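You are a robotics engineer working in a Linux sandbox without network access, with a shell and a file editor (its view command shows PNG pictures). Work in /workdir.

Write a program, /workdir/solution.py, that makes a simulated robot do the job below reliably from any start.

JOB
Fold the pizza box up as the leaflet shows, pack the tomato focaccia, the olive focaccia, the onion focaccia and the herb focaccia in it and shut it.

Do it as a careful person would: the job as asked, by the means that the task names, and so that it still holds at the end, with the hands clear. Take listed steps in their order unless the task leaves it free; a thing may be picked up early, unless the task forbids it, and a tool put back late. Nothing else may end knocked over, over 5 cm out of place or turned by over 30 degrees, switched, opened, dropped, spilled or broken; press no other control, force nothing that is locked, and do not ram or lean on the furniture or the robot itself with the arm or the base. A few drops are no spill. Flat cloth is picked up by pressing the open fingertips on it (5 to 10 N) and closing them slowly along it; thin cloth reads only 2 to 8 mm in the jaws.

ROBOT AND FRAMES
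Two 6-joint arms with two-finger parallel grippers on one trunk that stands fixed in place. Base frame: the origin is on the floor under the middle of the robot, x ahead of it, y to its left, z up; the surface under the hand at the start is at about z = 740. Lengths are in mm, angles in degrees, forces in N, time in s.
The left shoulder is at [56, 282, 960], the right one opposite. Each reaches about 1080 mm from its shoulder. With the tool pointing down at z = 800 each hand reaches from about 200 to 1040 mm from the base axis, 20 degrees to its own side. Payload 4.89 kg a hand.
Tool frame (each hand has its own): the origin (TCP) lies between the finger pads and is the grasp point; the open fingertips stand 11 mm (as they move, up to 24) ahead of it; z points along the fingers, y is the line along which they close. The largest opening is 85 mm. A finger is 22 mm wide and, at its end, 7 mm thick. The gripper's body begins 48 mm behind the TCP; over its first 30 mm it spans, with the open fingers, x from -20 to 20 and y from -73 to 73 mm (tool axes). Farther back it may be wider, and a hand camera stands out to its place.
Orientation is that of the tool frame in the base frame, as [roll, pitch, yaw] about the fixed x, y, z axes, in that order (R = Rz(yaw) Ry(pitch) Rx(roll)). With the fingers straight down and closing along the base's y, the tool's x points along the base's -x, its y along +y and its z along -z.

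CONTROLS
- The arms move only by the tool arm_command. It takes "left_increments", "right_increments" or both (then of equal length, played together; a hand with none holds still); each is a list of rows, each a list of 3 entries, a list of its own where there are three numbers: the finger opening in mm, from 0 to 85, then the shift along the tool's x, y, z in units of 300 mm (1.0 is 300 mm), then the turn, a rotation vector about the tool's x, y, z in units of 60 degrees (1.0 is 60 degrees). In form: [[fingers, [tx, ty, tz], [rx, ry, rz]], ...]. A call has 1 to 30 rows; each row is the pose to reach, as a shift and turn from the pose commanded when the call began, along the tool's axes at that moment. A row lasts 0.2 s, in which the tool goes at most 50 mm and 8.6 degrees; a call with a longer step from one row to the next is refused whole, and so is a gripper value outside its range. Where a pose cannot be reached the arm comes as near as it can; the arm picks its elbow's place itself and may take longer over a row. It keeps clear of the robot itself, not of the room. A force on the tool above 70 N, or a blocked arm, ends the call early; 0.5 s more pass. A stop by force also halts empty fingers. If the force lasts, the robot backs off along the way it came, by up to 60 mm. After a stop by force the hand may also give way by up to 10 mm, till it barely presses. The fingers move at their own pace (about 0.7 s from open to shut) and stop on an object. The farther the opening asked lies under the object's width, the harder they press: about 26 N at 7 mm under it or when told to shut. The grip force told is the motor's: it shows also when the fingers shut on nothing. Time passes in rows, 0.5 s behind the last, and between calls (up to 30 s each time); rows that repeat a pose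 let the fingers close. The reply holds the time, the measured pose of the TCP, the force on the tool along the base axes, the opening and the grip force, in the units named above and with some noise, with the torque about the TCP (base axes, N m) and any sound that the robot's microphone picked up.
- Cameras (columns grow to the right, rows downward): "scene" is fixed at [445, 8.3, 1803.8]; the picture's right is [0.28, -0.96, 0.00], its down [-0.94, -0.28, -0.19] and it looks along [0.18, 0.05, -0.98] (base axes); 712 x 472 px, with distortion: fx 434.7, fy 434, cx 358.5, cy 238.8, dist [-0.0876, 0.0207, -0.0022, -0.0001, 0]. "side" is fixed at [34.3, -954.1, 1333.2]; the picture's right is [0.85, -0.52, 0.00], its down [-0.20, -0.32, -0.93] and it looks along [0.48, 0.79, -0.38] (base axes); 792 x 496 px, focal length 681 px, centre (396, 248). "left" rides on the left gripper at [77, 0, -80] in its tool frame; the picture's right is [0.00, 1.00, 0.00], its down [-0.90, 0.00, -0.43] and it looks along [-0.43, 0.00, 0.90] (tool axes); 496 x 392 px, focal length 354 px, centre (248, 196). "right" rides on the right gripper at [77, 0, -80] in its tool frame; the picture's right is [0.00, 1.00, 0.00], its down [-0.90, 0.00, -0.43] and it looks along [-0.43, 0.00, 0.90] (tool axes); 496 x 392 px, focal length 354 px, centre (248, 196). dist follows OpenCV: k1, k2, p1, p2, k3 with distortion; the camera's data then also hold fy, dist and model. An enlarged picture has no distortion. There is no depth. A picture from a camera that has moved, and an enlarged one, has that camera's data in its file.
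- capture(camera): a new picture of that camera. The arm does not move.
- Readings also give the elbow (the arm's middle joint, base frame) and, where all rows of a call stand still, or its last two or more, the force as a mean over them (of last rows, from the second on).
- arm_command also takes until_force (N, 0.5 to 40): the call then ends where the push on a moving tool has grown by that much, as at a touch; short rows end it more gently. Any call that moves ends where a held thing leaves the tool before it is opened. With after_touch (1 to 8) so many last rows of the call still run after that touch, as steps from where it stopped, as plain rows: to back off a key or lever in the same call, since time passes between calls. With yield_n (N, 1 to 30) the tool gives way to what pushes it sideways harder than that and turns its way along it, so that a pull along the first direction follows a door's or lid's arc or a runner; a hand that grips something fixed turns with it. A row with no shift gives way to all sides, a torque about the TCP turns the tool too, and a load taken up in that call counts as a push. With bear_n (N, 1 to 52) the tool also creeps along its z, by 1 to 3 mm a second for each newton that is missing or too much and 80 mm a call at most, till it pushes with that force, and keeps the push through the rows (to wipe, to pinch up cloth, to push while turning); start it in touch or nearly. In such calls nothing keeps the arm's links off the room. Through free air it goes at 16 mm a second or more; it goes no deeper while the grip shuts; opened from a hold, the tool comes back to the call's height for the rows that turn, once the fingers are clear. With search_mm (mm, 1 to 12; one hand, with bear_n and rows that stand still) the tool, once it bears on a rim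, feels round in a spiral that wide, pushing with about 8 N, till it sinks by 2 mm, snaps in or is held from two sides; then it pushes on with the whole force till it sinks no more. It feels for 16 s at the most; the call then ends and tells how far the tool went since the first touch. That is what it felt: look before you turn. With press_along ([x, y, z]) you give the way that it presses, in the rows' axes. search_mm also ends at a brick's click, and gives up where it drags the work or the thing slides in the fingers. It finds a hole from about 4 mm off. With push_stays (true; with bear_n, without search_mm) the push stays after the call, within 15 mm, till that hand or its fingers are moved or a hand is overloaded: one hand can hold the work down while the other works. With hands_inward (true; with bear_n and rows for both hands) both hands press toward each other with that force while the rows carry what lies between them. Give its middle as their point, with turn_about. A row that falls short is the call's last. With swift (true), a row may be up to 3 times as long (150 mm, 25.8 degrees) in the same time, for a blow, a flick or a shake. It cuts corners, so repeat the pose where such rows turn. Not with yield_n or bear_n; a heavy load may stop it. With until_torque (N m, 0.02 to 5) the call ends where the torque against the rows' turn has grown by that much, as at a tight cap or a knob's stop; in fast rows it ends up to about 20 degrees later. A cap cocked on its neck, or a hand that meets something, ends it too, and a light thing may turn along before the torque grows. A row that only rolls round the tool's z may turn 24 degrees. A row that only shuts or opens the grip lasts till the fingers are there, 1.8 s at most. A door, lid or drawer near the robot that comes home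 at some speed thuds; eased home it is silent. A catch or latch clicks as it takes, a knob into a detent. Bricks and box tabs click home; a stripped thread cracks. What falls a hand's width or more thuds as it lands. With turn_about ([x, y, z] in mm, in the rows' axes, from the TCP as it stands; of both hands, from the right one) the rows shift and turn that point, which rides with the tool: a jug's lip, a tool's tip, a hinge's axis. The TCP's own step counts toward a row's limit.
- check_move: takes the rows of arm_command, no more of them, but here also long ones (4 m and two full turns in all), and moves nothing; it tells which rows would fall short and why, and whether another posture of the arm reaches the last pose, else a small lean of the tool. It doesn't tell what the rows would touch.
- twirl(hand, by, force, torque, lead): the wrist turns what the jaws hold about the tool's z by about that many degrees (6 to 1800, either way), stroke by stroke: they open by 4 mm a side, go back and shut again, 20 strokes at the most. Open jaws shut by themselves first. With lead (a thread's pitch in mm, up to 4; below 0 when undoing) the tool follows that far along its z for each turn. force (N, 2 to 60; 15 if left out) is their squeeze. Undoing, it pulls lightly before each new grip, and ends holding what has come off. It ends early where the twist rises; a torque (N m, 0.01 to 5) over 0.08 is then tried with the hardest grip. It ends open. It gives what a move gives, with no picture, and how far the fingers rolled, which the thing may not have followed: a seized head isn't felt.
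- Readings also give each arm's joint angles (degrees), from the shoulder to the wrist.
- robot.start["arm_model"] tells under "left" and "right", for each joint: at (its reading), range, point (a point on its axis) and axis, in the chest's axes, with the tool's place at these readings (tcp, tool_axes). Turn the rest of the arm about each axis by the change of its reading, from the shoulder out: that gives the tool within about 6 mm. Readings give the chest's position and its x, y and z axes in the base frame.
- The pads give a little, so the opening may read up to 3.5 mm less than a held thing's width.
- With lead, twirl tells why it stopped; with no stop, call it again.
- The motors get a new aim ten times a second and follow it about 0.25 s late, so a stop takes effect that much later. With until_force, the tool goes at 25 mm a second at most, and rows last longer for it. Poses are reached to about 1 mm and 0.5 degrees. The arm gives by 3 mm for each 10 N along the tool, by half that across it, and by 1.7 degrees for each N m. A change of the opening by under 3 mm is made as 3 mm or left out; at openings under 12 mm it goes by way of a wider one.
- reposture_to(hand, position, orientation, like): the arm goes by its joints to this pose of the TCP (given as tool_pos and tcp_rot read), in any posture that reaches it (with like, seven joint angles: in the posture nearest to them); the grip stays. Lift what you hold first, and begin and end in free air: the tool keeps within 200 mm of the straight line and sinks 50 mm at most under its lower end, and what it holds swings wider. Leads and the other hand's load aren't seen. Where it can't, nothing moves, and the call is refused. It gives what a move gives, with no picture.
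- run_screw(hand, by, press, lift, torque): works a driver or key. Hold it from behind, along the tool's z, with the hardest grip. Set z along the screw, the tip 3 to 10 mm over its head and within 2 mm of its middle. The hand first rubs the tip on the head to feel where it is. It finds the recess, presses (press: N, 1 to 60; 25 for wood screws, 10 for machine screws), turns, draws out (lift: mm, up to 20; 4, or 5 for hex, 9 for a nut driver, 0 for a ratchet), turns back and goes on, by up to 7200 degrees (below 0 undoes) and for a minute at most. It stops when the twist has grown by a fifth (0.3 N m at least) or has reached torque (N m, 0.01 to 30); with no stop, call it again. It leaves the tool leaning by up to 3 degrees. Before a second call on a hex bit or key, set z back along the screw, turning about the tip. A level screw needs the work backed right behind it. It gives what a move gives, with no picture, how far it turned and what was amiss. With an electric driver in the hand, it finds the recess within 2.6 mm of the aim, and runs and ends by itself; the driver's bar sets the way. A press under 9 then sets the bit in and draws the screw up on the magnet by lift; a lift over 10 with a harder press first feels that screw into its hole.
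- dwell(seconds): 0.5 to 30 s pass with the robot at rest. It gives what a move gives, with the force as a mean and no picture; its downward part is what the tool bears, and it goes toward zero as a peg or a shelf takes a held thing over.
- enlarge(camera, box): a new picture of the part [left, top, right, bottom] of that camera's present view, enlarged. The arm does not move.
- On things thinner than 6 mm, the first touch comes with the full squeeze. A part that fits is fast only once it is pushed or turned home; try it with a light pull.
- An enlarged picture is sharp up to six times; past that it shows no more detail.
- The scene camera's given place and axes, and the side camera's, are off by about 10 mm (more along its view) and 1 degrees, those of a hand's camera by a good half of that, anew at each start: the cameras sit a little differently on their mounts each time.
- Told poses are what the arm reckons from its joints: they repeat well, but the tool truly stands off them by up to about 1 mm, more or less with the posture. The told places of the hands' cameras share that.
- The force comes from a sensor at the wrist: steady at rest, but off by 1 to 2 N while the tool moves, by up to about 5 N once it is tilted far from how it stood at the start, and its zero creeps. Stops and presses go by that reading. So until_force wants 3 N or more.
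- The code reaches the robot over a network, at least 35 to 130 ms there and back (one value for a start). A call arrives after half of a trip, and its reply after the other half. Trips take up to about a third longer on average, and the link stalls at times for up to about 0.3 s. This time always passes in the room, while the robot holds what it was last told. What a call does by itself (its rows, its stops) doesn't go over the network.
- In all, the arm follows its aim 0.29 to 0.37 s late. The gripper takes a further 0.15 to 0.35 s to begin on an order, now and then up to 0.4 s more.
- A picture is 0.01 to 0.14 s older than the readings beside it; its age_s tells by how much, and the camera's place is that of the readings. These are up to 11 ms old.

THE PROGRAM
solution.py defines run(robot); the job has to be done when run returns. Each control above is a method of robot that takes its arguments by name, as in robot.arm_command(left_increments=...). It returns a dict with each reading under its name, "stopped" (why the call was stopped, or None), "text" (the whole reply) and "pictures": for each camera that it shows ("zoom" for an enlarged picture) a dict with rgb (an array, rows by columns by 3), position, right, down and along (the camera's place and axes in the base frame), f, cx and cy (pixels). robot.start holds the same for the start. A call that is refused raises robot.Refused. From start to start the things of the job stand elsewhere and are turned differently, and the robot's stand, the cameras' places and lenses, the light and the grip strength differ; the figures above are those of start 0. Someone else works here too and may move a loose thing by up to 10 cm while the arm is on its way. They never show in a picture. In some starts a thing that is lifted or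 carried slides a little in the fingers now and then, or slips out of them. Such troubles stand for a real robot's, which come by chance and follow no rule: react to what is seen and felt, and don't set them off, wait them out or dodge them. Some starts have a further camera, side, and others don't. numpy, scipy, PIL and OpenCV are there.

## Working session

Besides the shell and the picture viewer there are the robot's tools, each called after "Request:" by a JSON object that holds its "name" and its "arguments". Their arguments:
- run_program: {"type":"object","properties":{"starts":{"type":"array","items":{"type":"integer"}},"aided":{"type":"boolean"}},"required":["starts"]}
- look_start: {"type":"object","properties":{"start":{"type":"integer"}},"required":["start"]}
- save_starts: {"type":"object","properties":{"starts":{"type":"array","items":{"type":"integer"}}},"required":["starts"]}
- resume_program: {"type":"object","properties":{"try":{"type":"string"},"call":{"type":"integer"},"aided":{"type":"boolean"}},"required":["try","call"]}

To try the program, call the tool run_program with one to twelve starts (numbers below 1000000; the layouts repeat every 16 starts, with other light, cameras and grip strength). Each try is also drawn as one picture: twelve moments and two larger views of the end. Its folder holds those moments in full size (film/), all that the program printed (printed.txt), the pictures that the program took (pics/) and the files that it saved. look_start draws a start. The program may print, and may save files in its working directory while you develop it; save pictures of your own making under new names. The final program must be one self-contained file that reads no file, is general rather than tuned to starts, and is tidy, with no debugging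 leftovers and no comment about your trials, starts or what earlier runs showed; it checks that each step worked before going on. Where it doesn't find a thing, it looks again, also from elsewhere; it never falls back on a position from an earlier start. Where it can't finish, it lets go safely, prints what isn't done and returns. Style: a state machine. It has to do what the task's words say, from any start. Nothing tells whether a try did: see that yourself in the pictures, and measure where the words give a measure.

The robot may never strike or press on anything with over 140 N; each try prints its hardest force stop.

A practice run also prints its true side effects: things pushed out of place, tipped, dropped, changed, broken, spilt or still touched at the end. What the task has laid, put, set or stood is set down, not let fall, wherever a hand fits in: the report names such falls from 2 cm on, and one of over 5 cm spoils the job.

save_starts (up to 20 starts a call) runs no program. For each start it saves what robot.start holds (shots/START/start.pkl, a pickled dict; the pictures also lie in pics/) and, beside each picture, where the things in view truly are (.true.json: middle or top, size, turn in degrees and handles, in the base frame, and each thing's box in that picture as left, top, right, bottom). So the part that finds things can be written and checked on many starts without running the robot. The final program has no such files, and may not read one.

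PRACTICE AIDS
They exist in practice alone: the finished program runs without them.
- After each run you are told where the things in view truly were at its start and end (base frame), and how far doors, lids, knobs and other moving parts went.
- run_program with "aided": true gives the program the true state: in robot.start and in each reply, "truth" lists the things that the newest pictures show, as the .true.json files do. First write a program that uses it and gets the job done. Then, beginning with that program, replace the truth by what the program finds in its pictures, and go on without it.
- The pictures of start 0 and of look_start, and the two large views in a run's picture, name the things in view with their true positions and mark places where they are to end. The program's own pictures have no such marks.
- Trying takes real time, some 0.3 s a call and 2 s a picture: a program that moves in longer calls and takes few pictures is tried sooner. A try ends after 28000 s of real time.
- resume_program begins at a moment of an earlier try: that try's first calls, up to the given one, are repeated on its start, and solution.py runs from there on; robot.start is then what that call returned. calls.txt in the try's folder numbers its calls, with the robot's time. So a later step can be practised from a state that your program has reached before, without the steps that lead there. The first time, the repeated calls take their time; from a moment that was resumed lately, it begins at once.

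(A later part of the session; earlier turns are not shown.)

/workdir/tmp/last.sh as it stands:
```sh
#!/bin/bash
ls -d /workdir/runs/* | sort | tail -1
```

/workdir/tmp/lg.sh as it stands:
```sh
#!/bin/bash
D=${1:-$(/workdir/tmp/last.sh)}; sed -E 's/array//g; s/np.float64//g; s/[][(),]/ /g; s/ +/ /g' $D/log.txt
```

Request:
{"name": "run_program", "arguments": {"starts": [1600,1617,1635,1652,1669,1686,1703,1722,1741,1752], "aided": true}}

```text
start 1600: the program ran to its end; ended at 966 s after 467 calls; force stops 0; side effects: none; picture: runs/062_start1600/film.png
truly, at the start (base frame, mm): pizza box middle [623.0, 130.0, 741.0], turned -4.0 degrees; tomato focaccia middle [816.0, -169.0, 760.0], turned 113.0 degrees; pizza box inside top [624.0, 132.0, 743.0], turned -4.0 degrees; olive focaccia middle [744.0, -205.0, 760.0], turned 107.0 degrees; onion focaccia middle [666.0, -225.0, 760.0], turned 113.0 degrees; herb focaccia middle [594.0, -260.0, 760.0], turned 107.0 degrees; focaccia board middle [705.0, -215.0, 745.0], turned 110.0 degrees; pizza box back wall middle [631.0, 251.0, 741.0], turned to -0.0 degrees (shut 90.0, open 0.0); pizza box left back ear middle [516.0, 257.0, 741.0], turned to 0.0 degrees (shut 90.0, open 0.0); pizza box left side middle [508.0, 137.0, 741.0], turned to 0.0 degrees (shut 90.0, open 0.0); pizza box right back ear middle [746.0, 243.0, 741.0], turned to 0.0 degrees (shut 90.0, open 0.0); pizza box lid middle [638.0, 366.0, 741.0], turned to 0.0 degrees (shut 90.0, open 0.0); pizza box left lid wing middle [533.0, 376.0, 741.0], turned to 0.0 degrees (shut 90.0, open 0.0); pizza box right side middle [739.0, 123.0, 741.0], turned to 0.0 degrees (shut 90.0, open 0.0); pizza box right lid wing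 middle [744.0, 363.0, 741.0], turned to 0.0 degrees (shut 90.0, open 0.0); pizza box front wall middle [616.0, 10.0, 741.0], turned to -0.0 degrees (shut 90.0, open 0.0)
truly, at the end (base frame, mm): pizza box middle [595.0, 95.0, 741.0], turned -2.0 degrees; tomato focaccia middle [634.0, 131.0, 753.0], turned 179.0 degrees; pizza box inside top [595.0, 97.0, 743.0], turned -2.0 degrees; olive focaccia middle [556.0, 133.0, 753.0], turned -2.0 degrees; onion focaccia middle [633.0, 65.0, 753.0], turned 178.0 degrees; herb focaccia middle [555.0, 66.0, 753.0], turned 178.0 degrees; pizza box left back ear middle [533.0, 191.0, 766.0], turned to 89.4 degrees (shut 90.0, open 0.0); pizza box back wall middle [598.0, 193.0, 766.0], turned to 87.4 degrees (shut 90.0, open 0.0)
truly, parts that move: pizza box back wall turns from 90 (shut) to 0 (open) degrees: -0 at the start, -0.2 to 90.5 on the way, 87.4 at the end; pizza box left back ear turns from 90 (shut) to 0 (open) degrees: 0 at the start, -8.2 to 148.7 on the way, 89.4 at the end; pizza box left side turns from 90 (shut) to 0 (open) degrees: 0 at the start, -0.1 to 138.4 on the way, 89.4 at the end; pizza box right back ear turns from 90 (shut) to 0 (open) degrees: 0 at the start, -7.7 to 149 on the way, 89.4 at the end; pizza box lid turns from 90 (shut) to 0 (open) degrees: 0 at the start, -1.4 to 93.7 on the way, 93.7 at the end; pizza box left lid wing turns from 90 (shut) to 0 (open) degrees: 0 at the start, 0 to 153.9 on the way, 89.7 at the end; pizza box right side turns from 90 (shut) to 0 (open) degrees: 0 at the start, 0 to 138.2 on the way, 89.4 at the end; pizza box right lid wing turns from 90 (shut) to 0 (open) degrees: 0 at the start, 0 to 154.9 on the way, 91.3 at the end
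The box is folded, packed and shut.

start 1617: the program ran to its end; ended at 841 s after 419 calls; force stops 0; side effects: none; picture: runs/062_start1617/film.png
truly, at the start (base frame, mm): pizza box middle [621.0, 51.0, 741.0], turned 12.0 degrees; tomato focaccia middle [831.0, -122.0, 760.0], turned -161.0 degrees; pizza box inside top [621.0, 53.0, 743.0], turned 12.0 degrees; olive focaccia middle [860.0, -196.0, 760.0], turned -167.0 degrees; onion focaccia middle [874.0, -276.0, 760.0], turned -161.0 degrees; herb focaccia middle [903.0, -351.0, 760.0], turned -167.0 degrees; pizza box left back ear middle [484.0, 145.0, 741.0], turned to 0.0 degrees (shut 90.0, open 0.0); pizza box back wall middle [597.0, 169.0, 741.0], turned to -0.0 degrees (shut 90.0, open 0.0); pizza box left side middle [508.0, 28.0, 741.0], turned to 0.0 degrees (shut 90.0, open 0.0); pizza box inner wall middle [657.0, -120.0, 741.0], turned to 0.0 degrees (shut 90.0, open 0.0); pizza box left lid wing middle [469.0, 264.0, 741.0], turned to 0.0 degrees (shut 90.0, open 0.0); pizza box lid middle [573.0, 283.0, 741.0], turned to 0.0 degrees (shut 90.0, open 0.0); pizza box right back ear middle [710.0, 193.0, 741.0], turned to 0.0 degrees (shut 90.0, open 0.0); pizza box right side middle [735.0, 75.0, 741.0], turned to 0.0 degrees (shut 90.0, open 0.0); pizza box wall top middle [652.0, -94.0, 741.0], turned to -0.0 degrees (shut 90.0, open 0.0); pizza box left front ear middle [533.0, -92.0, 741.0], turned to -0.0 degrees (shut 90.0, open 0.0)
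truly, at the end (base frame, mm): pizza box middle [590.0, 91.0, 741.0], turned 0.0 degrees; tomato focaccia middle [630.0, 129.0, 753.0], turned 180.0 degrees; pizza box inside top [590.0, 92.0, 743.0], turned 0.0 degrees; olive focaccia middle [551.0, 129.0, 753.0], turned 180.0 degrees; onion focaccia middle [629.0, 62.0, 753.0], turned 180.0 degrees; herb focaccia middle [551.0, 62.0, 753.0], turned 179.0 degrees; pizza box left back ear middle [526.0, 184.0, 766.0], turned to 89.4 degrees (shut 90.0, open 0.0); pizza box back wall middle [591.0, 188.0, 766.0], turned to 87.5 degrees (shut 90.0, open 0.0)
truly, parts that move: pizza box left back ear turns from 90 (shut) to 0 (open) degrees: 0 at the start, -7.2 to 146.1 on the way, 89.4 at the end; pizza box back wall turns from 90 (shut) to 0 (open) degrees: -0 at the start, -0.6 to 90.5 on the way, 87.5 at the end; pizza box left side turns from 90 (shut) to 0 (open) degrees: 0 at the start, 0 to 138 on the way, 89.4 at the end; pizza box inner wall turns from 90 (shut) to 0 (open) degrees: 0 at the start, 0 to 120.5 on the way, 92.1 at the end; pizza box left lid wing turns from 90 (shut) to 0 (open) degrees: 0 at the start, -0.6 to 154.2 on the way, 89.8 at the end; pizza box lid turns from 90 (shut) to 0 (open) degrees: 0 at the start, -0.8 to 93.9 on the way, 93.9 at the end; pizza box right back ear turns from 90 (shut) to 0 (open) degrees: 0 at the start, -9.1 to 147.6 on the way, 89.4 at the end; pizza box right side turns from 90 (shut) to 0 (open) degrees: 0 at the start, 0 to 138.9 on the way, 89.4 at the end
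The box is folded, packed and shut.

start 1635: the program ran to its end; ended at 775 s after 380 calls; force stops 0; side effects: focaccia was dropped, not set down; tomato focaccia was let fall 6 cm into its place; picture: runs/062_start1635/film.png
truly, at the start (base frame, mm): pizza box middle [750.0, 148.0, 741.0], turned 5.0 degrees; tomato focaccia middle [744.0, -224.0, 760.0], turned -89.0 degrees; pizza box inside top [750.0, 150.0, 743.0], turned 5.0 degrees; olive focaccia middle [824.0, -218.0, 760.0], turned -95.0 degrees; onion focaccia middle [904.0, -229.0, 760.0], turned -89.0 degrees; herb focaccia middle [984.0, -223.0, 760.0], turned -95.0 degrees; pizza box left side middle [635.0, 138.0, 741.0], turned to 0.0 degrees (shut 90.0, open 0.0); pizza box left front ear middle [647.0, 16.0, 741.0], turned to -0.0 degrees (shut 90.0, open 0.0); pizza box left back ear middle [624.0, 257.0, 741.0], turned to 0.0 degrees (shut 90.0, open 0.0); focaccia board middle [864.0, -224.0, 745.0], turned -92.0 degrees; pizza box front wall middle [761.0, 28.0, 741.0], turned to -0.0 degrees (shut 90.0, open 0.0); pizza box wall top middle [764.0, 1.0, 741.0], turned to -0.0 degrees (shut 90.0, open 0.0); pizza box back wall middle [739.0, 269.0, 741.0], turned to -0.0 degrees (shut 90.0, open 0.0); pizza box inner wall middle [766.0, -26.0, 741.0], turned to 0.0 degrees (shut 90.0, open 0.0); pizza box left lid wing middle [623.0, 377.0, 741.0], turned to 0.0 degrees (shut 90.0, open 0.0); pizza box right side middle [865.0, 159.0, 741.0], turned to 0.0 degrees (shut 90.0, open 0.0)
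truly, at the end (base frame, mm): pizza box middle [701.0, 109.0, 741.0], turned 0.0 degrees; tomato focaccia middle [745.0, 147.0, 753.0], turned 179.0 degrees; pizza box inside top [701.0, 111.0, 743.0], turned 0.0 degrees; olive focaccia middle [824.0, -218.0, 760.0], turned -95.0 degrees; onion focaccia middle [904.0, -229.0, 760.0], turned -89.0 degrees; herb focaccia middle [984.0, -223.0, 760.0], turned -95.0 degrees; pizza box left lid wing middle [615.0, 312.0, 839.0], turned to 89.6 degrees (shut 90.0, open 0.0); pizza box lid flap middle [702.0, 393.0, 894.0], turned to 59.9 degrees (shut 90.0, open 0.0); pizza box lid middle [702.0, 320.0, 822.0], turned to -0.9 degrees (shut 90.0, open 0.0); pizza box left back ear middle [637.0, 204.0, 766.0], turned to 88.3 degrees (shut 90.0, open 0.0)
truly, parts that move: pizza box left side turns from 90 (shut) to 0 (open) degrees: 0 at the start, 0 to 139.7 on the way, 89.1 at the end; pizza box left front ear turns from 90 (shut) to 0 (open) degrees: -0 at the start, -10.8 to 142 on the way, 89.6 at the end; pizza box left back ear turns from 90 (shut) to 0 (open) degrees: 0 at the start, -10.8 to 149.2 on the way, 88.3 at the end; pizza box front wall turns from 90 (shut) to 0 (open) degrees: -0 at the start, -0 to 91.4 on the way, 89.4 at the end; pizza box wall top turns from 90 (shut) to 0 (open) degrees: -0 at the start, -0 to 87.8 on the way, 87.7 at the end; pizza box back wall turns from 90 (shut) to 0 (open) degrees: -0 at the start, -0.4 to 89.9 on the way, 35.8 at the end; pizza box inner wall turns from 90 (shut) to 0 (open) degrees: 0 at the start, 0 to 122.1 on the way, 91.5 at the end; pizza box left lid wing turns from 90 (shut) to 0 (open) degrees: 0 at the start, -0.3 to 156.3 on the way, 89.6 at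 the end
put_piece: the hand with the focaccia was stopped: stopped in row 6 (right hand): the force on the tool changed by as much as was asked; the commanded pose now lies on the row's line, as far along as the tool got
put_piece: the hand with the focaccia was stopped: stopped in row 6 (right hand): the force on the tool changed by as much as was asked; the commanded pose now lies on the row's line, as far along as the tool got
put_piece: the hand with the focaccia was stopped: stopped in row 7 (right hand): the force on the tool changed by as much as was asked; the commanded pose now lies on the row's line, as far along as the tool got
put_piece: the hand with the focaccia was stopped: stopped in row 6 (right hand): the force on the tool changed by as much as was asked; the commanded pose now lies on the row's line, as far along as the tool got
put_piece: the hand with the focaccia was stopped: stopped in row 6 (right hand): the force on the tool changed by as much as was asked; the commanded pose now lies on the row's line, as far along as the tool got
put_piece: the hand with the focaccia was stopped: stopped in row 7 (right hand): the force on the tool changed by as much as was asked; the commanded pose now lies on the row's line, as far along as the tool got
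put_piece: the hand with the focaccia was stopped: stopped in row 6 (right hand): the force on the tool changed by as much as was asked; the commanded pose now lies on the row's line, as far along as the tool got
put_piece: the hand with the focaccia was stopped: stopped in row 6 (right hand): the force on the tool changed by as much as was asked; the commanded pose now lies on the row's line, as far along as the tool got
put_piece: the hand with the focaccia was stopped: stopped in row 6 (right hand): the force on the tool changed by as much as was asked; the commanded pose now lies on the row's line, as far along as the tool got
put_piece: the hand with the focaccia was stopped: stopped in row 7 (right hand): the force on the tool changed by as much as was asked; the commanded pose now lies on the row's line, as far along as the tool got
Not done: packing the tomato focaccia, packing the olive focaccia, packing the onion focaccia, packing the herb focaccia, shutting the lid

start 1652: the program ran to its end; ended at 847 s after 449 calls; force stops 0; side effects: none; picture: runs/062_start1652/film.png
truly, at the start (base frame, mm): pizza box middle [764.0, 229.0, 741.0], turned 1.0 degrees; tomato focaccia middle [983.0, -279.0, 760.0], turned 46.0 degrees; pizza box inside top [764.0, 231.0, 743.0], turned 1.0 degrees; olive focaccia middle [923.0, -226.0, 760.0], turned 40.0 degrees; onion focaccia middle [874.0, -162.0, 760.0], turned 46.0 degrees; herb focaccia middle [814.0, -108.0, 760.0], turned 40.0 degrees; pizza box left side middle [649.0, 226.0, 741.0], turned to 0.0 degrees (shut 90.0, open 0.0); pizza box left back ear middle [646.0, 346.0, 741.0], turned to 0.0 degrees (shut 90.0, open 0.0); pizza box left front ear middle [652.0, 104.0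, 741.0], turned to -0.0 degrees (shut 90.0, open 0.0); pizza box left lid wing middle [653.0, 466.0, 741.0], turned to 0.0 degrees (shut 90.0, open 0.0); pizza box back wall middle [761.0, 350.0, 741.0], turned to -0.0 degrees (shut 90.0, open 0.0); pizza box front wall middle [768.0, 108.0, 741.0], turned to -0.0 degrees (shut 90.0, open 0.0); pizza box lid middle [758.0, 465.0, 741.0], turned to 0.0 degrees (shut 90.0, open 0.0); pizza box wall top middle [768.0, 81.0, 741.0], turned to -0.0 degrees (shut 90.0, open 0.0); pizza box inner wall middle [769.0, 54.0, 741.0], turned to 0.0 degrees (shut 90.0, open 0.0); pizza box right side middle [880.0, 232.0, 741.0], turned to 0.0 degrees (shut 90.0, open 0.0)
truly, at the end (base frame, mm): pizza box middle [744.0, 93.0, 741.0], turned 2.0 degrees; tomato focaccia middle [783.0, 132.0, 753.0], turned 2.0 degrees; pizza box inside top [744.0, 95.0, 743.0], turned 2.0 degrees; olive focaccia middle [703.0, 129.0, 753.0], turned 2.0 degrees; onion focaccia middle [784.0, 65.0, 753.0], turned 2.0 degrees; herb focaccia middle [706.0, 62.0, 753.0], turned 2.0 degrees
truly, parts that move: pizza box left side turns from 90 (shut) to 0 (open) degrees: 0 at the start, -0.1 to 137.8 on the way, 89.5 at the end; pizza box left back ear turns from 90 (shut) to 0 (open) degrees: 0 at the start, -6.8 to 148.8 on the way, 89.4 at the end; pizza box left front ear turns from 90 (shut) to 0 (open) degrees: -0 at the start, -6.9 to 143 on the way, 89.6 at the end; pizza box left lid wing turns from 90 (shut) to 0 (open) degrees: 0 at the start, -0.1 to 154.2 on the way, 89.5 at the end; pizza box back wall turns from 90 (shut) to 0 (open) degrees: -0 at the start, -0.3 to 90.5 on the way, 87.5 at the end; pizza box front wall turns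 from 90 (shut) to 0 (open) degrees: -0 at the start, -0 to 93.2 on the way, 89.4 at the end; pizza box lid turns from 90 (shut) to 0 (open) degrees: 0 at the start, -0.8 to 94.3 on the way, 94.3 at the end; pizza box wall top turns from 90 (shut) to 0 (open) degrees: -0 at the start, -0 to 86.7 on the way, 85.8 at the end
The box is folded, packed and shut.

start 1669: the program ran to its end; ended at 897 s after 437 calls; force stops 0; side effects: none; picture: runs/062_start1669/film.png
truly, at the start (base frame, mm): pizza box middle [792.0, 42.0, 741.0], turned -5.0 degrees; tomato focaccia middle [918.0, -383.0, 760.0], turned -30.0 degrees; pizza box inside top [793.0, 43.0, 743.0], turned -5.0 degrees; olive focaccia middle [954.0, -312.0, 760.0], turned -36.0 degrees; onion focaccia middle [1004.0, -249.0, 760.0], turned -30.0 degrees; herb focaccia middle [1040.0, -177.0, 760.0], turned -36.0 degrees; pizza box left side middle [677.0, 52.0, 741.0], turned to 0.0 degrees (shut 90.0, open 0.0); pizza box left back ear middle [688.0, 172.0, 741.0], turned to 0.0 degrees (shut 90.0, open 0.0); pizza box left front ear middle [667.0, -70.0, 741.0], turned to -0.0 degrees (shut 90.0, open 0.0); pizza box left lid wing middle [708.0, 290.0, 741.0], turned to 0.0 degrees (shut 90.0, open 0.0); pizza box back wall middle [803.0, 162.0, 741.0], turned to -0.0 degrees (shut 90.0, open 0.0); pizza box front wall middle [782.0, -79.0, 741.0], turned to -0.0 degrees (shut 90.0, open 0.0); pizza box wall top middle [780.0, -106.0, 741.0], turned to -0.0 degrees (shut 90.0, open 0.0); pizza box inner wall middle [777.0, -133.0, 741.0], turned to 0.0 degrees (shut 90.0, open 0.0); pizza box lid middle [813.0, 277.0, 741.0], turned to 0.0 degrees (shut 90.0, open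 0.0); pizza box right side middle [908.0, 32.0, 741.0], turned to 0.0 degrees (shut 90.0, open 0.0)
truly, at the end (base frame, mm): pizza box middle [694.0, 90.0, 741.0], turned -2.0 degrees; tomato focaccia middle [734.0, 126.0, 753.0], turned -2.0 degrees; pizza box inside top [694.0, 91.0, 743.0], turned -2.0 degrees; olive focaccia middle [657.0, 129.0, 753.0], turned -2.0 degrees; onion focaccia middle [733.0, 60.0, 753.0], turned -2.0 degrees; herb focaccia middle [660.0, 62.0, 753.0], turned -2.0 degrees; pizza box left back ear middle [633.0, 186.0, 766.0], turned to 89.4 degrees (shut 90.0, open 0.0)
truly, parts that move: pizza box left side turns from 90 (shut) to 0 (open) degrees: 0 at the start, -0.1 to 137.8 on the way, 89.5 at the end; pizza box left back ear turns from 90 (shut) to 0 (open) degrees: 0 at the start, -6.8 to 148.3 on the way, 89.4 at the end; pizza box left front ear turns from 90 (shut) to 0 (open) degrees: -0 at the start, -6.8 to 143.8 on the way, 89.6 at the end; pizza box left lid wing turns from 90 (shut) to 0 (open) degrees: 0 at the start, 0 to 154.2 on the way, 89.7 at the end; pizza box back wall turns from 90 (shut) to 0 (open) degrees: -0 at the start, -0.2 to 90.5 on the way, 87.5 at the end; pizza box front wall turns from 90 (shut) to 0 (open) degrees: -0 at the start, -0 to 91.6 on the way, 89.4 at the end; pizza box wall top turns from 90 (shut) to 0 (open) degrees: -0 at the start, -0 to 86.5 on the way, 86.4 at the end; pizza box inner wall turns from 90 (shut) to 0 (open) degrees: 0 at the start, 0 to 121.3 on the way, 92.7 at the end
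The box is folded, packed and shut.

start 1686: the program ran to its end; ended at 758 s after 367 calls; force stops 0; side effects: none; picture: runs/062_start1686/film.png
truly, at the start (base frame, mm): pizza box middle [627.0, 121.0, 741.0], turned -3.0 degrees; tomato focaccia middle [767.0, -153.0, 760.0], turned -168.0 degrees; pizza box inside top [627.0, 123.0, 743.0], turned -3.0 degrees; olive focaccia middle [787.0, -231.0, 760.0], turned -174.0 degrees; onion focaccia middle [792.0, -311.0, 760.0], turned -168.0 degrees; herb focaccia middle [812.0, -389.0, 760.0], turned -174.0 degrees; focaccia board middle [789.0, -271.0, 745.0], turned -171.0 degrees; pizza box back wall middle [633.0, 242.0, 741.0], turned to -0.0 degrees (shut 90.0, open 0.0); pizza box left back ear middle [518.0, 247.0, 741.0], turned to 0.0 degrees (shut 90.0, open 0.0); pizza box left side middle [512.0, 126.0, 741.0], turned to 0.0 degrees (shut 90.0, open 0.0); pizza box right back ear middle [748.0, 236.0, 741.0], turned to 0.0 degrees (shut 90.0, open 0.0); pizza box right side middle [743.0, 115.0, 741.0], turned to 0.0 degrees (shut 90.0, open 0.0); pizza box inner wall middle [619.0, -54.0, 741.0], turned to 0.0 degrees (shut 90.0, open 0.0); pizza box lid middle [638.0, 357.0, 741.0], turned to 0.0 degrees (shut 90.0, open 0.0); pizza box front wall middle [621.0, 0.0, 741.0], turned to -0.0 degrees (shut 90.0, open 0.0); pizza box left lid wing middle [533.0, 365.0, 741.0], turned to 0.0 degrees (shut 90.0, open 0.0)
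truly, at the end (base frame, mm): pizza box middle [598.0, 96.0, 742.0], turned -4.0 degrees; tomato focaccia middle [767.0, -153.0, 760.0], turned -168.0 degrees; pizza box inside top [598.0, 97.0, 743.0], turned -4.0 degrees; olive focaccia middle [787.0, -231.0, 760.0], turned -174.0 degrees; onion focaccia middle [792.0, -311.0, 760.0], turned -168.0 degrees; herb focaccia middle [812.0, -389.0, 760.0], turned -174.0 degrees; pizza box left lid wing middle [507.0, 341.0, 742.0], turned to 0.2 degrees (shut 90.0, open 0.0); pizza box lid flap middle [619.0, 442.0, 742.0], turned to 0.0 degrees (shut 90.0, open 0.0); pizza box lid middle [612.0, 332.0, 741.0], turned to 0.0 degrees (shut 90.0, open 0.0); pizza box left back ear middle [539.0, 194.0, 766.0], turned to 87.5 degrees (shut 90.0, open 0.0); pizza box back wall middle [605.0, 216.0, 742.0], turned to -0.0 degrees (shut 90.0, open 0.0); pizza box right lid wing middle [718.0, 328.0, 742.0], turned to 0.2 degrees (shut 90.0, open 0.0)
truly, parts that move: pizza box back wall turns from 90 (shut) to 0 (open) degrees: -0 at the start, -0.2 to -0 on the way, -0 at the end; pizza box left back ear turns from 90 (shut) to 0 (open) degrees: 0 at the start, -10.3 to 148.2 on the way, 87.5 at the end; pizza box left side turns from 90 (shut) to 0 (open) degrees: 0 at the start, -0.1 to 139.5 on the way, 89 at the end; pizza box right back ear turns from 90 (shut) to 0 (open) degrees: 0 at the start, -9.7 to 149.8 on the way, 88.6 at the end; pizza box right side turns from 90 (shut) to 0 (open) degrees: 0 at the start, 0 to 139.2 on the way, 89 at the end; pizza box inner wall turns from 90 (shut) to 0 (open) degrees: 0 at the start, 0 to 121.6 on the way, 92.8 at the end; pizza box lid turns from 90 (shut) to 0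 (open) degrees: 0 at the start, 0 to 0.1 on the way, 0 at the end; pizza box front wall turns from 90 (shut) to 0 (open) degrees: -0 at the start, -0 to 92.1 on the way, 89.4 at the end
fold_lid_edges: a panel would not lift
fold_lid_edges: a panel would not lift
fold_lid_edges: a panel would not lift
fold_lid_edges: a panel would not lift
fold_lid_edges: a panel would not lift
fold_lid_edges: a panel would not lift
fold_lid_edges: a panel would not lift
fold_lid_edges: a panel would not lift
fold_lid_edges: a panel would not lift
fold_lid_edges: a panel would not lift
Not done: folding the lid's wings and flap, folding the back wall, packing the tomato focaccia, packing the olive focaccia, packing the onion focaccia, packing the herb focaccia, shutting the lid

start 1703: the program ran to its end; ended at 756 s after 372 calls; force stops 0; side effects: none; picture: runs/062_start1703/film.png
truly, at the start (base frame, mm): pizza box middle [773.0, 162.0, 741.0], turned -11.0 degrees; tomato focaccia middle [780.0, -275.0, 760.0], turned -117.0 degrees; pizza box inside top [773.0, 164.0, 743.0], turned -11.0 degrees; olive focaccia middle [853.0, -308.0, 760.0], turned -123.0 degrees; onion focaccia middle [918.0, -355.0, 760.0], turned -117.0 degrees; herb focaccia middle [991.0, -389.0, 760.0], turned -123.0 degrees; pizza box left front ear middle [635.0, 65.0, 741.0], turned to -0.0 degrees (shut 90.0, open 0.0); pizza box left side middle [659.0, 185.0, 741.0], turned to 0.0 degrees (shut 90.0, open 0.0); pizza box front wall middle [749.0, 44.0, 741.0], turned to -0.0 degrees (shut 90.0, open 0.0); pizza box wall top middle [744.0, 17.0, 741.0], turned to -0.0 degrees (shut 90.0, open 0.0); pizza box inner wall middle [738.0, -10.0, 741.0], turned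 to 0.0 degrees (shut 90.0, open 0.0); pizza box left back ear middle [683.0, 303.0, 741.0], turned to 0.0 degrees (shut 90.0, open 0.0); pizza box back wall middle [796.0, 281.0, 741.0], turned to -0.0 degrees (shut 90.0, open 0.0); pizza box right front ear middle [862.0, 19.0, 741.0], turned to -0.0 degrees (shut 90.0, open 0.0); focaccia board middle [885.0, -332.0, 745.0], turned -120.0 degrees; pizza box right side middle [886.0, 140.0, 741.0], turned to 0.0 degrees (shut 90.0, open 0.0)
truly, at the end (base frame, mm): pizza box middle [702.0, 105.0, 742.0], turned -2.0 degrees; tomato focaccia middle [780.0, -275.0, 760.0], turned -117.0 degrees; pizza box inside top [702.0, 106.0, 743.0], turned -2.0 degrees; olive focaccia middle [853.0, -308.0, 760.0], turned -123.0 degrees; onion focaccia middle [918.0, -355.0, 760.0], turned -117.0 degrees; herb focaccia middle [991.0, -389.0, 760.0], turned -123.0 degrees; pizza box left lid wing middle [606.0, 348.0, 742.0], turned to 1.4 degrees (shut 90.0, open 0.0); pizza box lid flap middle [716.0, 452.0, 742.0], turned to 0.1 degrees (shut 90.0, open 0.0); pizza box lid middle [712.0, 341.0, 741.0], turned to 0.0 degrees (shut 90.0, open 0.0); pizza box left back ear middle [641.0, 201.0, 766.0], turned to 87.9 degrees (shut 90.0, open 0.0)
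truly, parts that move: pizza box left front ear turns from 90 (shut) to 0 (open) degrees: -0 at the start, -7.8 to 141.9 on the way, 89.6 at the end; pizza box left side turns from 90 (shut) to 0 (open) degrees: 0 at the start, 0 to 138.2 on the way, 89 at the end; pizza box front wall turns from 90 (shut) to 0 (open) degrees: -0 at the start, -0 to 92.8 on the way, 89.4 at the end; pizza box wall top turns from 90 (shut) to 0 (open) degrees: -0 at the start, -0 to 87.5 on the way, 87.3 at the end; pizza box inner wall turns from 90 (shut) to 0 (open) degrees: 0 at the start, 0 to 121.4 on the way, 91.8 at the end; pizza box left back ear turns from 90 (shut) to 0 (open) degrees: 0 at the start, -7.7 to 148.5 on the way, 87.9 at the end; pizza box back wall turns from 90 (shut) to 0 (open) degrees: -0 at the start, -0.4 to -0 on the way, -0 at the end; pizza box right front ear turns from 90 (shut) to 0 (open) degrees: -0 at the start, -10.3 to 142 on the way, 89.6 at the end
fold_lid_edges: a panel would not lift
fold_lid_edges: a panel would not lift
fold_lid_edges: a panel would not lift
fold_lid_edges: a panel would not lift
fold_lid_edges: a panel would not lift
fold_lid_edges: a panel would not lift
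fold_lid_edges: a panel would not lift
fold_lid_edges: a panel would not lift
fold_lid_edges: a panel would not lift
fold_lid_edges: a panel would not lift
Not done: folding the lid's wings and flap, folding the back wall, packing the tomato focaccia, packing the olive focaccia, packing the onion focaccia, packing the herb focaccia, shutting the lid

start 1722: the program ran to its end; ended at 825 s after 423 calls; force stops 0; side effects: none; picture: runs/062_start1722/film.png
truly, at the start (base frame, mm): pizza box middle [799.0, 233.0, 741.0], turned 7.0 degrees; tomato focaccia middle [999.0, -326.0, 760.0], turned 13.0 degrees; pizza box inside top [799.0, 235.0, 743.0], turned 7.0 degrees; olive focaccia middle [978.0, -249.0, 760.0], turned 7.0 degrees; onion focaccia middle [973.0, -168.0, 760.0], turned 13.0 degrees; herb focaccia middle [951.0, -91.0, 760.0], turned 7.0 degrees; pizza box left side middle [685.0, 219.0, 741.0], turned to 0.0 degrees (shut 90.0, open 0.0); pizza box left front ear middle [700.0, 97.0, 741.0], turned to -0.0 degrees (shut 90.0, open 0.0); pizza box left back ear middle [670.0, 338.0, 741.0], turned to 0.0 degrees (shut 90.0, open 0.0); pizza box front wall middle [815.0, 113.0, 741.0], turned to -0.0 degrees (shut 90.0, open 0.0); pizza box wall top middle [818.0, 86.0, 741.0], turned to -0.0 degrees (shut 90.0, open 0.0); pizza box back wall middle [784.0, 353.0, 741.0], turned to -0.0 degrees (shut 90.0, open 0.0); pizza box inner wall middle [822.0, 60.0, 741.0], turned to 0.0 degrees (shut 90.0, open 0.0); pizza box left lid wing middle [664.0, 457.0, 741.0], turned to 0.0 degrees (shut 90.0, open 0.0)
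truly, at the end (base frame, mm): pizza box middle [702.0, 95.0, 741.0], turned -1.0 degrees; tomato focaccia middle [744.0, 132.0, 753.0], turned -1.0 degrees; pizza box inside top [702.0, 96.0, 743.0], turned -1.0 degrees; olive focaccia middle [665.0, 133.0, 753.0], turned -1.0 degrees; onion focaccia middle [742.0, 65.0, 753.0], turned -1.0 degrees; herb focaccia middle [664.0, 67.0, 753.0], turned -1.0 degrees; pizza box left back ear middle [639.0, 189.0, 766.0], turned to 89.4 degrees (shut 90.0, open 0.0)
truly, parts that move: pizza box left side turns from 90 (shut) to 0 (open) degrees: 0 at the start, -0.1 to 138.3 on the way, 89.5 at the end; pizza box left front ear turns from 90 (shut) to 0 (open) degrees: -0 at the start, -7.9 to 141.4 on the way, 89.6 at the end; pizza box left back ear turns from 90 (shut) to 0 (open) degrees: 0 at the start, -7.9 to 147.2 on the way, 89.4 at the end; pizza box front wall turns from 90 (shut) to 0 (open) degrees: -0 at the start, -0 to 91.9 on the way, 89.4 at the end; pizza box wall top turns from 90 (shut) to 0 (open) degrees: -0 at the start, -0 to 87.5 on the way, 87.4 at the end; pizza box back wall turns from 90 (shut) to 0 (open) degrees: -0 at the start, -0.7 to 90.5 on the way, 87.5 at the end; pizza box inner wall turns from 90 (shut) to 0 (open) degrees: 0 at the start, 0 to 117.4 on the way, 91.7 at the end; pizza box left lid wing turns from 90 (shut) to 0 (open) degrees: 0 at the start, -0.5 to 154.9 on the way, 89.8 at the end
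The box is folded, packed and shut.

start 1741: the program ran to its end; ended at 815 s after 408 calls; force stops 0; side effects: none; picture: runs/062_start1741/film.png
truly, at the start (base frame, mm): pizza box middle [802.0, 164.0, 741.0], turned 0.0 degrees; tomato focaccia middle [747.0, -170.0, 760.0], turned -96.0 degrees; pizza box inside top [802.0, 165.0, 743.0], turned 0.0 degrees; olive focaccia middle [827.0, -175.0, 760.0], turned -102.0 degrees; onion focaccia middle [905.0, -196.0, 760.0], turned -96.0 degrees; herb focaccia middle [985.0, -200.0, 760.0], turned -102.0 degrees; focaccia board middle [866.0, -185.0, 745.0], turned -99.0 degrees; pizza box left side middle [687.0, 164.0, 741.0], turned to 0.0 degrees (shut 90.0, open 0.0); pizza box left back ear middle [687.0, 284.0, 741.0], turned to 0.0 degrees (shut 90.0, open 0.0); pizza box left front ear middle [687.0, 41.0, 741.0], turned to -0.0 degrees (shut 90.0, open 0.0); pizza box left lid wing middle [697.0, 403.0, 741.0], turned to 0.0 degrees (shut 90.0, open 0.0); pizza box back wall middle [803.0, 284.0, 741.0], turned to -0.0 degrees (shut 90.0, open 0.0)
truly, at the end (base frame, mm): pizza box middle [747.0, 100.0, 741.0], turned -3.0 degrees; tomato focaccia middle [788.0, 136.0, 753.0], turned 177.0 degrees; pizza box inside top [747.0, 102.0, 743.0], turned -3.0 degrees; olive focaccia middle [709.0, 140.0, 753.0], turned 177.0 degrees; onion focaccia middle [784.0, 69.0, 753.0], turned 177.0 degrees; herb focaccia middle [707.0, 72.0, 753.0], turned 177.0 degrees
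truly, parts that move: pizza box left side turns from 90 (shut) to 0 (open) degrees: 0 at the start, -0.1 to 138.5 on the way, 89.5 at the end; pizza box left back ear turns from 90 (shut) to 0 (open) degrees: 0 at the start, -8.3 to 147 on the way, 89.4 at the end; pizza box left front ear turns from 90 (shut) to 0 (open) degrees: -0 at the start, -8.3 to 141.1 on the way, 89.6 at the end; pizza box left lid wing turns from 90 (shut) to 0 (open) degrees: 0 at the start, 0 to 155.1 on the way, 89.8 at the end; pizza box back wall turns from 90 (shut) to 0 (open) degrees: -0 at the start, -0.2 to 90.5 on the way, 87.5 at the end; pizza box front wall turns from 90 (shut) to 0 (open) degrees: -0 at the start, -0 to 92.3 on the way, 89.4 at the end; pizza box wall top turns from 90 (shut) to 0 (open) degrees: -0 at the start, -0 to 97.3 on the way, 88.7 at the end; pizza box inner wall turns from 90 (shut) to 0 (open) degrees: 0 at the start, 0 to 108.2 on the way, 90.4 at the end
The box is folded, packed and shut.

start 1752: the program ran to its end; ended at 906 s after 439 calls; force stops 0; side effects: none; picture: runs/062_start1752/film.png
truly, at the start (base frame, mm): pizza box middle [797.0, -1.0, 741.0], turned -12.0 degrees; tomato focaccia middle [930.0, -487.0, 760.0], turned 18.0 degrees; pizza box inside top [797.0, 0.0, 743.0], turned -12.0 degrees; olive focaccia middle [902.0, -411.0, 760.0], turned 12.0 degrees; onion focaccia middle [889.0, -332.0, 760.0], turned 18.0 degrees; herb focaccia middle [861.0, -257.0, 760.0], turned 12.0 degrees; pizza box left side middle [684.0, 23.0, 741.0], turned to 0.0 degrees (shut 90.0, open 0.0); pizza box left back ear middle [709.0, 140.0, 741.0], turned to 0.0 degrees (shut 90.0, open 0.0); pizza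 box left front ear middle [658.0, -97.0, 741.0], turned to -0.0 degrees (shut 90.0, open 0.0); pizza box left lid wing middle [743.0, 255.0, 741.0], turned to 0.0 degrees (shut 90.0, open 0.0); pizza box back wall middle [822.0, 117.0, 741.0], turned to -0.0 degrees (shut 90.0, open 0.0); pizza box lid middle [846.0, 230.0, 741.0], turned to 0.0 degrees (shut 90.0, open 0.0); pizza box front wall middle [772.0, -120.0, 741.0], turned to -0.0 degrees (shut 90.0, open 0.0); focaccia board middle [896.0, -372.0, 745.0], turned 15.0 degrees; pizza box wall top middle [766.0, -146.0, 741.0], turned to -0.0 degrees (shut 90.0, open 0.0); pizza box inner wall middle [761.0, -173.0, 741.0], turned to 0.0 degrees (shut 90.0, open 0.0)
truly, at the end (base frame, mm): pizza box middle [748.0, 91.0, 741.0], turned -2.0 degrees; tomato focaccia middle [788.0, 127.0, 753.0], turned -3.0 degrees; pizza box inside top [748.0, 93.0, 743.0], turned -2.0 degrees; olive focaccia middle [711.0, 131.0, 753.0], turned -2.0 degrees; onion focaccia middle [789.0, 61.0, 753.0], turned -2.0 degrees; herb focaccia middle [708.0, 65.0, 753.0], turned -2.0 degrees
truly, parts that move: pizza box left side turns from 90 (shut) to 0 (open) degrees: 0 at the start, -0.1 to 138.2 on the way, 89.4 at the end; pizza box left back ear turns from 90 (shut) to 0 (open) degrees: 0 at the start, -7.6 to 148.1 on the way, 89.4 at the end; pizza box left front ear turns from 90 (shut) to 0 (open) degrees: -0 at the start, -7.6 to 143.3 on the way, 89.6 at the end; pizza box left lid wing turns from 90 (shut) to 0 (open) degrees: 0 at the start, 0 to 154 on the way, 90.2 at the end; pizza box back wall turns from 90 (shut) to 0 (open) degrees: -0 at the start, -0.2 to 90.5 on the way, 87.4 at the end; pizza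 box lid turns from 90 (shut) to 0 (open) degrees: 0 at the start, -0.8 to 93.7 on the way, 93.7 at the end; pizza box front wall turns from 90 (shut) to 0 (open) degrees: -0 at the start, -0 to 91.4 on the way, 89.4 at the end; pizza box wall top turns from 90 (shut) to 0 (open) degrees: -0 at the start, -0 to 87 on the way, 86.9 at the end
The box is folded, packed and shut.
```

```bash
cd /workdir && tmp/lg.sh runs/062_start1686 | awk '/== check_front/{f=1} f' | head -48 | cut -c1-190; echo ------; tmp/lg.sh runs/062_start1703 | awk '/== check_front/{f=1} f' | head -30 | cut -c1-190
```

```text
== check_front @193 t=437
 #202 see17 171 0.9 moved 1.7 -0.3 0.1 err 1.3 -0.8 0.4 FW=88 89 | IW=93 WT=86
== shift_box @202 t=454
 #207 see18 298 0.9 moved -0.1 -0.9 -0.0 err 1.2 -1.7 0.4 | 
 #208 goal 589.6 90. 740. -8.6 -4.3 0. -3.6 | |
== fold_lid_edges @208 t=462
 #216 see19 214 0.98 moved 1.1 2. 0.2 err 2.4 0.2 0.6 nW=3 0 fW=0 0 FL=-1 0 | 
 #220 pried False | | L -126.8 212.6 23.2 F -0.3 0.6 -0.3 
 #223 pried False | | L -127.1 212.5 23.2 F -0.3 0.2 0.1 
 #226 pried False | | L -127. 212.2 22.4 F -0.4 0.4 -0.5 
 TROUBLE a panel would not lift 'fold_lid_edges:1230' 'raise_panel:813' 'pry:787' 
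 #227 trouble | | L -145.8 212.1 14.1 F 0.3 0.2 0.3 
== fold_lid_edges @228 t=501
 #231 see20 215 0.98 moved 0.2 -0. 0.0 err 1.7 0.1 0.6 nW=2 0 fW=0 0 FL=-2 0 | 
 #235 pried False | | L -126.6 212.2 21.8 F 0.5 0.1 -0.3 
 #238 pried False | | L -127. 211.5 22.7 F 0.1 -0.4 -0.6 
 #241 pried False | | L -126.6 212. 22.1 F 0.3 -0.1 -0.3 
 TROUBLE a panel would not lift 'fold_lid_edges:1230' 'raise_panel:813' 'pry:787' 
 #242 trouble | | L -146.5 211.7 13.1 F 0.6 -0.2 0. 
== fold_lid_edges @243 t=529
 #246 see21 214 0.99 moved -0.1 -0.1 -0.0 err 1.5 0.1 0.6 nW=3 0 fW=0 0 FL=-2 0 | 
 #250 pried False | | L -126.4 212. 22.5 F -0.2 -0.2 -0.6 
 #253 pried False | | L -126.7 212.8 22.3 F 0.4 -0.1 -0.6 
 #256 pried False | | L -126.8 212.1 22.2 F 0.3 0.2 -0.5 
 TROUBLE a panel would not lift 'fold_lid_edges:1230' 'raise_panel:813' 'pry:787' 
 #257 trouble | | L -145.7 211.9 13.4 F 0.1 0. 0.2 
== fold_lid_edges @258 t=557
 #261 see22 215 0.98 moved 0.3 0.1 0.0 err 1.8 0.2 0.6 nW=3 0 fW=0 0 FL=-2 0 | 
 #265 pried False | | L -126.7 212. 22.2 F -0.2 -0. -0.5 
 #268 pried False | | L -126.2 211.8 22.3 F 0.2 -0.2 0. 
 #271 pried False | | L -126.1 212.1 22. F 0. 0. -0.8 
 TROUBLE a panel would not lift 'fold_lid_edges:1230' 'raise_panel:813' 'pry:787' 
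 #272 trouble | | L -146. 212.1 13.1 F 0.2 0.3 -0.2 
== fold_lid_edges @273 t=584
 #276 see23 212 0.98 moved -0.1 -0.1 0.0 err 1.8 0.1 0.6 nW=2 0 fW=0 0 FL=-2 0 | 
 #280 pried False | | L -126.7 212.1 22.2 F -0.2 -0.1 -0.5 
 #283 pried False | | L -126.4 211.7 22.4 F -0.2 -0.5 -0.5 
 #286 pried False | | L -126.4 212.4 22.7 F 0.5 -0.2 -1. 
 TROUBLE a panel would not lift 'fold_lid_edges:1230' 'raise_panel:813' 'pry:787' 
 #287 trouble | | L -145.9 212.2 13.2 F 0.5 -0.4 -0.4 
== fold_lid_edges @288 t=612
 #291 see24 214 0.98 moved -0.1 0.7 -0.0 err 1.7 0.8 0.5 nW=3 0 fW=0 0 FL=-2 0 | 
 #295 pried False | | L -126.2 212.3 22.3 F -0.7 0.1 -0.1 
 #298 pried False | | L -127. 211.9 22.5 F -0.3 -0.1 -0.3 
 #301 pried False | | L -126.3 212.1 22.2 F 0. 0. 0. 
 TROUBLE a panel would not lift 'fold_lid_edges:1230' 'raise_panel:813' 'pry:787' 
 #302 trouble | | L -145.8 212. 13.5 F 0.5 0. -0.1 
== fold_lid_edges @303 t=639
------
== check_front @195 t=432
 #204 see17 177 0.98 moved 2.7 -0.7 -0.3 err -0.1 -0.3 0.2 FW=88 89 | WT=88 IW=92
== shift_box @204 t=449
 #209 see18 282 0.9 moved 0.1 -1.1 -0.1 err -0. -1.4 0.1 | 
 #210 goal 688.4 90. 740. -12.6 -13.6 0. -1.9 | |
== fold_lid_edges @210 t=457
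 #218 see19 199 0.97 moved 1.2 1.9 0.2 err 1.3 0.5 0.3 nW=3 0 fW=1 0 FL=-2 0 | 
 #223 pried False | | L -124. 212.4 22.4 F -0.4 0.2 -0.2 
 #227 pried False | | L -123.3 212.1 22.7 F -0.5 0.2 0.1 
 #231 pried False | | L -123. 212.4 22.3 F -0.9 0.4 0.1 
 TROUBLE a panel would not lift 'fold_lid_edges:1230' 'raise_panel:813' 'pry:787' 
 #232 trouble | | L -146. 211.9 13. F 0.1 0.1 0.1 
== fold_lid_edges @233 t=501
 #236 see20 202 0.97 moved 1.2 -0.1 -0.4 err 0.4 0.4 -0.1 nW=4 2 fW=1 0 FL=-1 0 | 
 #240 pried False | | L -125.9 211.8 22.7 F -0. 0.2 -0.5 
 #243 pried False | | L -126.4 212.3 22.3 F 0.5 0.4 -0.5 
 #246 pried False | | L -126.5 211.9 22.6 F 0.3 0.5 -0.2 
 TROUBLE a panel would not lift 'fold_lid_edges:1230' 'raise_panel:813' 'pry:787' 
 #247 trouble | | L -145.7 212.2 13.1 F 0.7 0.6 -0.6 
== fold_lid_edges @248 t=528
 #251 see21 203 0.98 moved 0.1 -0.1 -0.1 err 0.5 0.3 -0.2 nW=5 2 fW=1 0 FL=-2 0 | 
 #255 pried False | | L -126.4 212.1 22.6 F 0.4 0.3 -0.1 
 #258 pried False | | L -125.8 212. 22.2 F 0.2 0.5 -0.3 
 #261 pried False | | L -126.8 212.1 22.1 F -0.3 0.5 -0.6 
 TROUBLE a panel would not lift 'fold_lid_edges:1230' 'raise_panel:813' 'pry:787' 
 #262 trouble | | L -146.1 212.2 13.4 F 0.1 0.5 -0.2 
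== fold_lid_edges @263 t=556
 #266 see22 200 0.97 moved 0.1 -0. -0.0 err 0.7 0.2 -0.2 nW=4 2 fW=1 0 FL=-2 0 | 
 #270 pried False | | L -126.4 212.6 22.4 F 0.1 0.4 -0.7 
 #273 pried False | | L -126.2 211.2 22.5 F 0.1 -0.3 -0.5 
```

```bash
cd /workdir && tmp/lg.sh runs/062_start1635 | awk '/== check_packing/{f=1} f' | head -40 | cut -c1-260; for d in runs/062_* runs/055_*; do echo $d $(grep -c 'pried False' $d/log.txt) $(grep -c 'pried True' $d/log.txt); done
```

```text
== check_packing @255 t=559
 #259 see23 165 0.98 moved -0.4 -1.2 -0.4 err -0.4 1.1 -0.5 | 
 #259 pcs24
== find_piece @259 t=565
 #265 pcs25 tomato 741.2 -223.2 750. 91 err -2.8 0.8 0.5 0 tilt 0 ; olive 822. -217.7 750. 85 err -2. 0.3 0.5 0 tilt 0 ; onion 901.5 -229. 750. 91 err -2.5 0. 0.5 0 tilt 0 ;
== pick_piece @265 t=574
 #268 pcs26 tomato 743.4 -226. 750. 91 err -0.6 -2. 0.5 0 tilt 0 ; olive 823.3 -220.6 750. 85 err -0.7 -2.6 0.5 0 tilt 0 ;
 #271 gripped 46.4 1.2 | | R 45.8 -335.6 11.2 F -2.1 0.7 -0.9 
 #277 feel 1.1 | | R 45.9 -335.6 11.2 F -1.9 -0. -1. 
== put_piece @277 t=593
 #281 held27 tomato slide -17.0 true 4.5 -1.6 -64.2 tilt 0
 STOP stopped in row 6 right hand : the force on the tool changed by as much as was asked; the commanded pose now l
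 TROUBLE the hand with the focaccia was stopped: stopped in row 6 right hand : the force on the tool changed by as much as was a 'put_piece:1394' 'carry:1372' 
 #283 trouble | | R 55.9 38. 24.2 F -1.4 0.4 -1.3 
== check_packing @284 t=605
 #287 see28 128 0.98 moved 0.3 -0.3 -0.0 err -0.1 0.8 -0.5 | 
 #287 pcs29 tomato~ 736.6 147.8 741.5 156 err -8.4 1.8 -1. -24 tilt 0 ;
== put_piece @287 t=610
 #291 held30 tomato slide -17.0 true 4.9 -1. -63.8 tilt 0
 STOP stopped in row 6 right hand : the force on the tool changed by as much as was asked; the commanded pose now l
 TROUBLE the hand with the focaccia was stopped: stopped in row 6 right hand : the force on the tool changed by as much as was a 'put_piece:1394' 'carry:1372' 
 #293 trouble | | R 56.4 38. 24.1 F -1. 0.6 -1.1 
== check_packing @294 t=622
 #297 see31 130 0.96 moved -0. -0.2 -0.1 err -0.2 0.7 -0.6 | 
 #297 pcs32 tomato~ 736.6 147.7 741.5 156 err -8.4 0.7 -1. -24 tilt 0 ;
== put_piece @297 t=626
 #301 held33 tomato slide -16.5 true 5.6 0.2 -62.8 tilt 0
 STOP stopped in row 7 right hand : the force on the tool changed by as much as was asked; the commanded pose now l
 TROUBLE the hand with the focaccia was stopped: stopped in row 7 right hand : the force on the tool changed by as much as was a 'put_piece:1394' 'carry:1372' 
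 #303 trouble | | R 56. 38.3 23.7 F -1.3 -0. -1.4 
== check_packing @304 t=639
 #307 see34 128 0.96 moved -0. 0.3 0.0 err -0.2 0.9 -0.6 | 
 #307 pcs35 tomato~ 736.3 147.4 741.5 155 err -8.7 0.4 -1. -25 tilt 0 ;
== put_piece @307 t=643
 #311 held36 tomato slide -17.0 true 4.8 -0.4 -64.7 tilt 0
 STOP stopped in row 6 right hand : the force on the tool changed by as much as was asked; the commanded pose now l
 TROUBLE the hand with the focaccia was stopped: stopped in row 6 right hand : the force on the tool changed by as much as was a 'put_piece:1394' 'carry:1372' 
 #313 trouble | | R 55.9 38.3 22.8 F -1.4 0.6 -0.8 
== check_packing @314 t=656
 #317 see37 130 0.98 moved 0.1 -0.3 -0.0 err -0.1 0.7 -0.6 | 
runs/062_start1600 0 6
runs/062_start1617 0 6
runs/062_start1635 0 6
runs/062_start1652 0 6
runs/062_start1669 2 6
runs/062_start1686 31 3
runs/062_start1703 31 3
runs/062_start1722 0 6
runs/062_start1741 0 6
runs/062_start1752 1 6
runs/055_start18 1 6
runs/055_start24 2 6
runs/055_start25 0 6
runs/055_start27 0 6
runs/055_start28 1 6
runs/055_start30 0 6
runs/055_start31 3 6
```

```bash
cd /workdir && ls runs/062_start1635 | grep -v -E 'state|pkl' ; sed -n '268,286p' runs/062_start1635/calls.txt | cut -c1-250; ls runs/062_start1635/pics | sed -n '60,80p'; ls runs/060_start31 | grep -v -E 'state|pkl'
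```

```text
calls.txt
film
film.png
log.txt
pics
printed.txt
solution.py
268 580.0 s capture
269 581.3 s arm_command
270 583.4 s arm_command
271 586.4 s arm_command
272 587.5 s dwell
273 588.6 s dwell
274 589.7 s dwell
275 590.8 s dwell
276 591.9 s dwell
277 593.1 s dwell
278 594.6 s arm_command
279 598.6 s arm_command
280 599.6 s arm_command
281 599.7 s capture
282 601.0 s arm_command
283 603.8 s arm_command
284 605.2 s arm_command
285 608.6 s arm_command
286 609.6 s arm_command
177_right.png
211_right.json
211_right.png
216_left.json
216_left.png
217_scene.json
217_scene.png
225_left.json
225_left.png
242_left.json
242_left.png
257_left.json
257_left.png
272_left.json
272_left.png
282_left.json
282_left.png
295_left.json
295_left.png
299_right.json
299_right.png
calls.txt
film
film.png
log.txt
pics
printed.txt
shot00.png
shot01.png
shot02.png
shot03.png
shot04.png
shot05.png
solution.py
```

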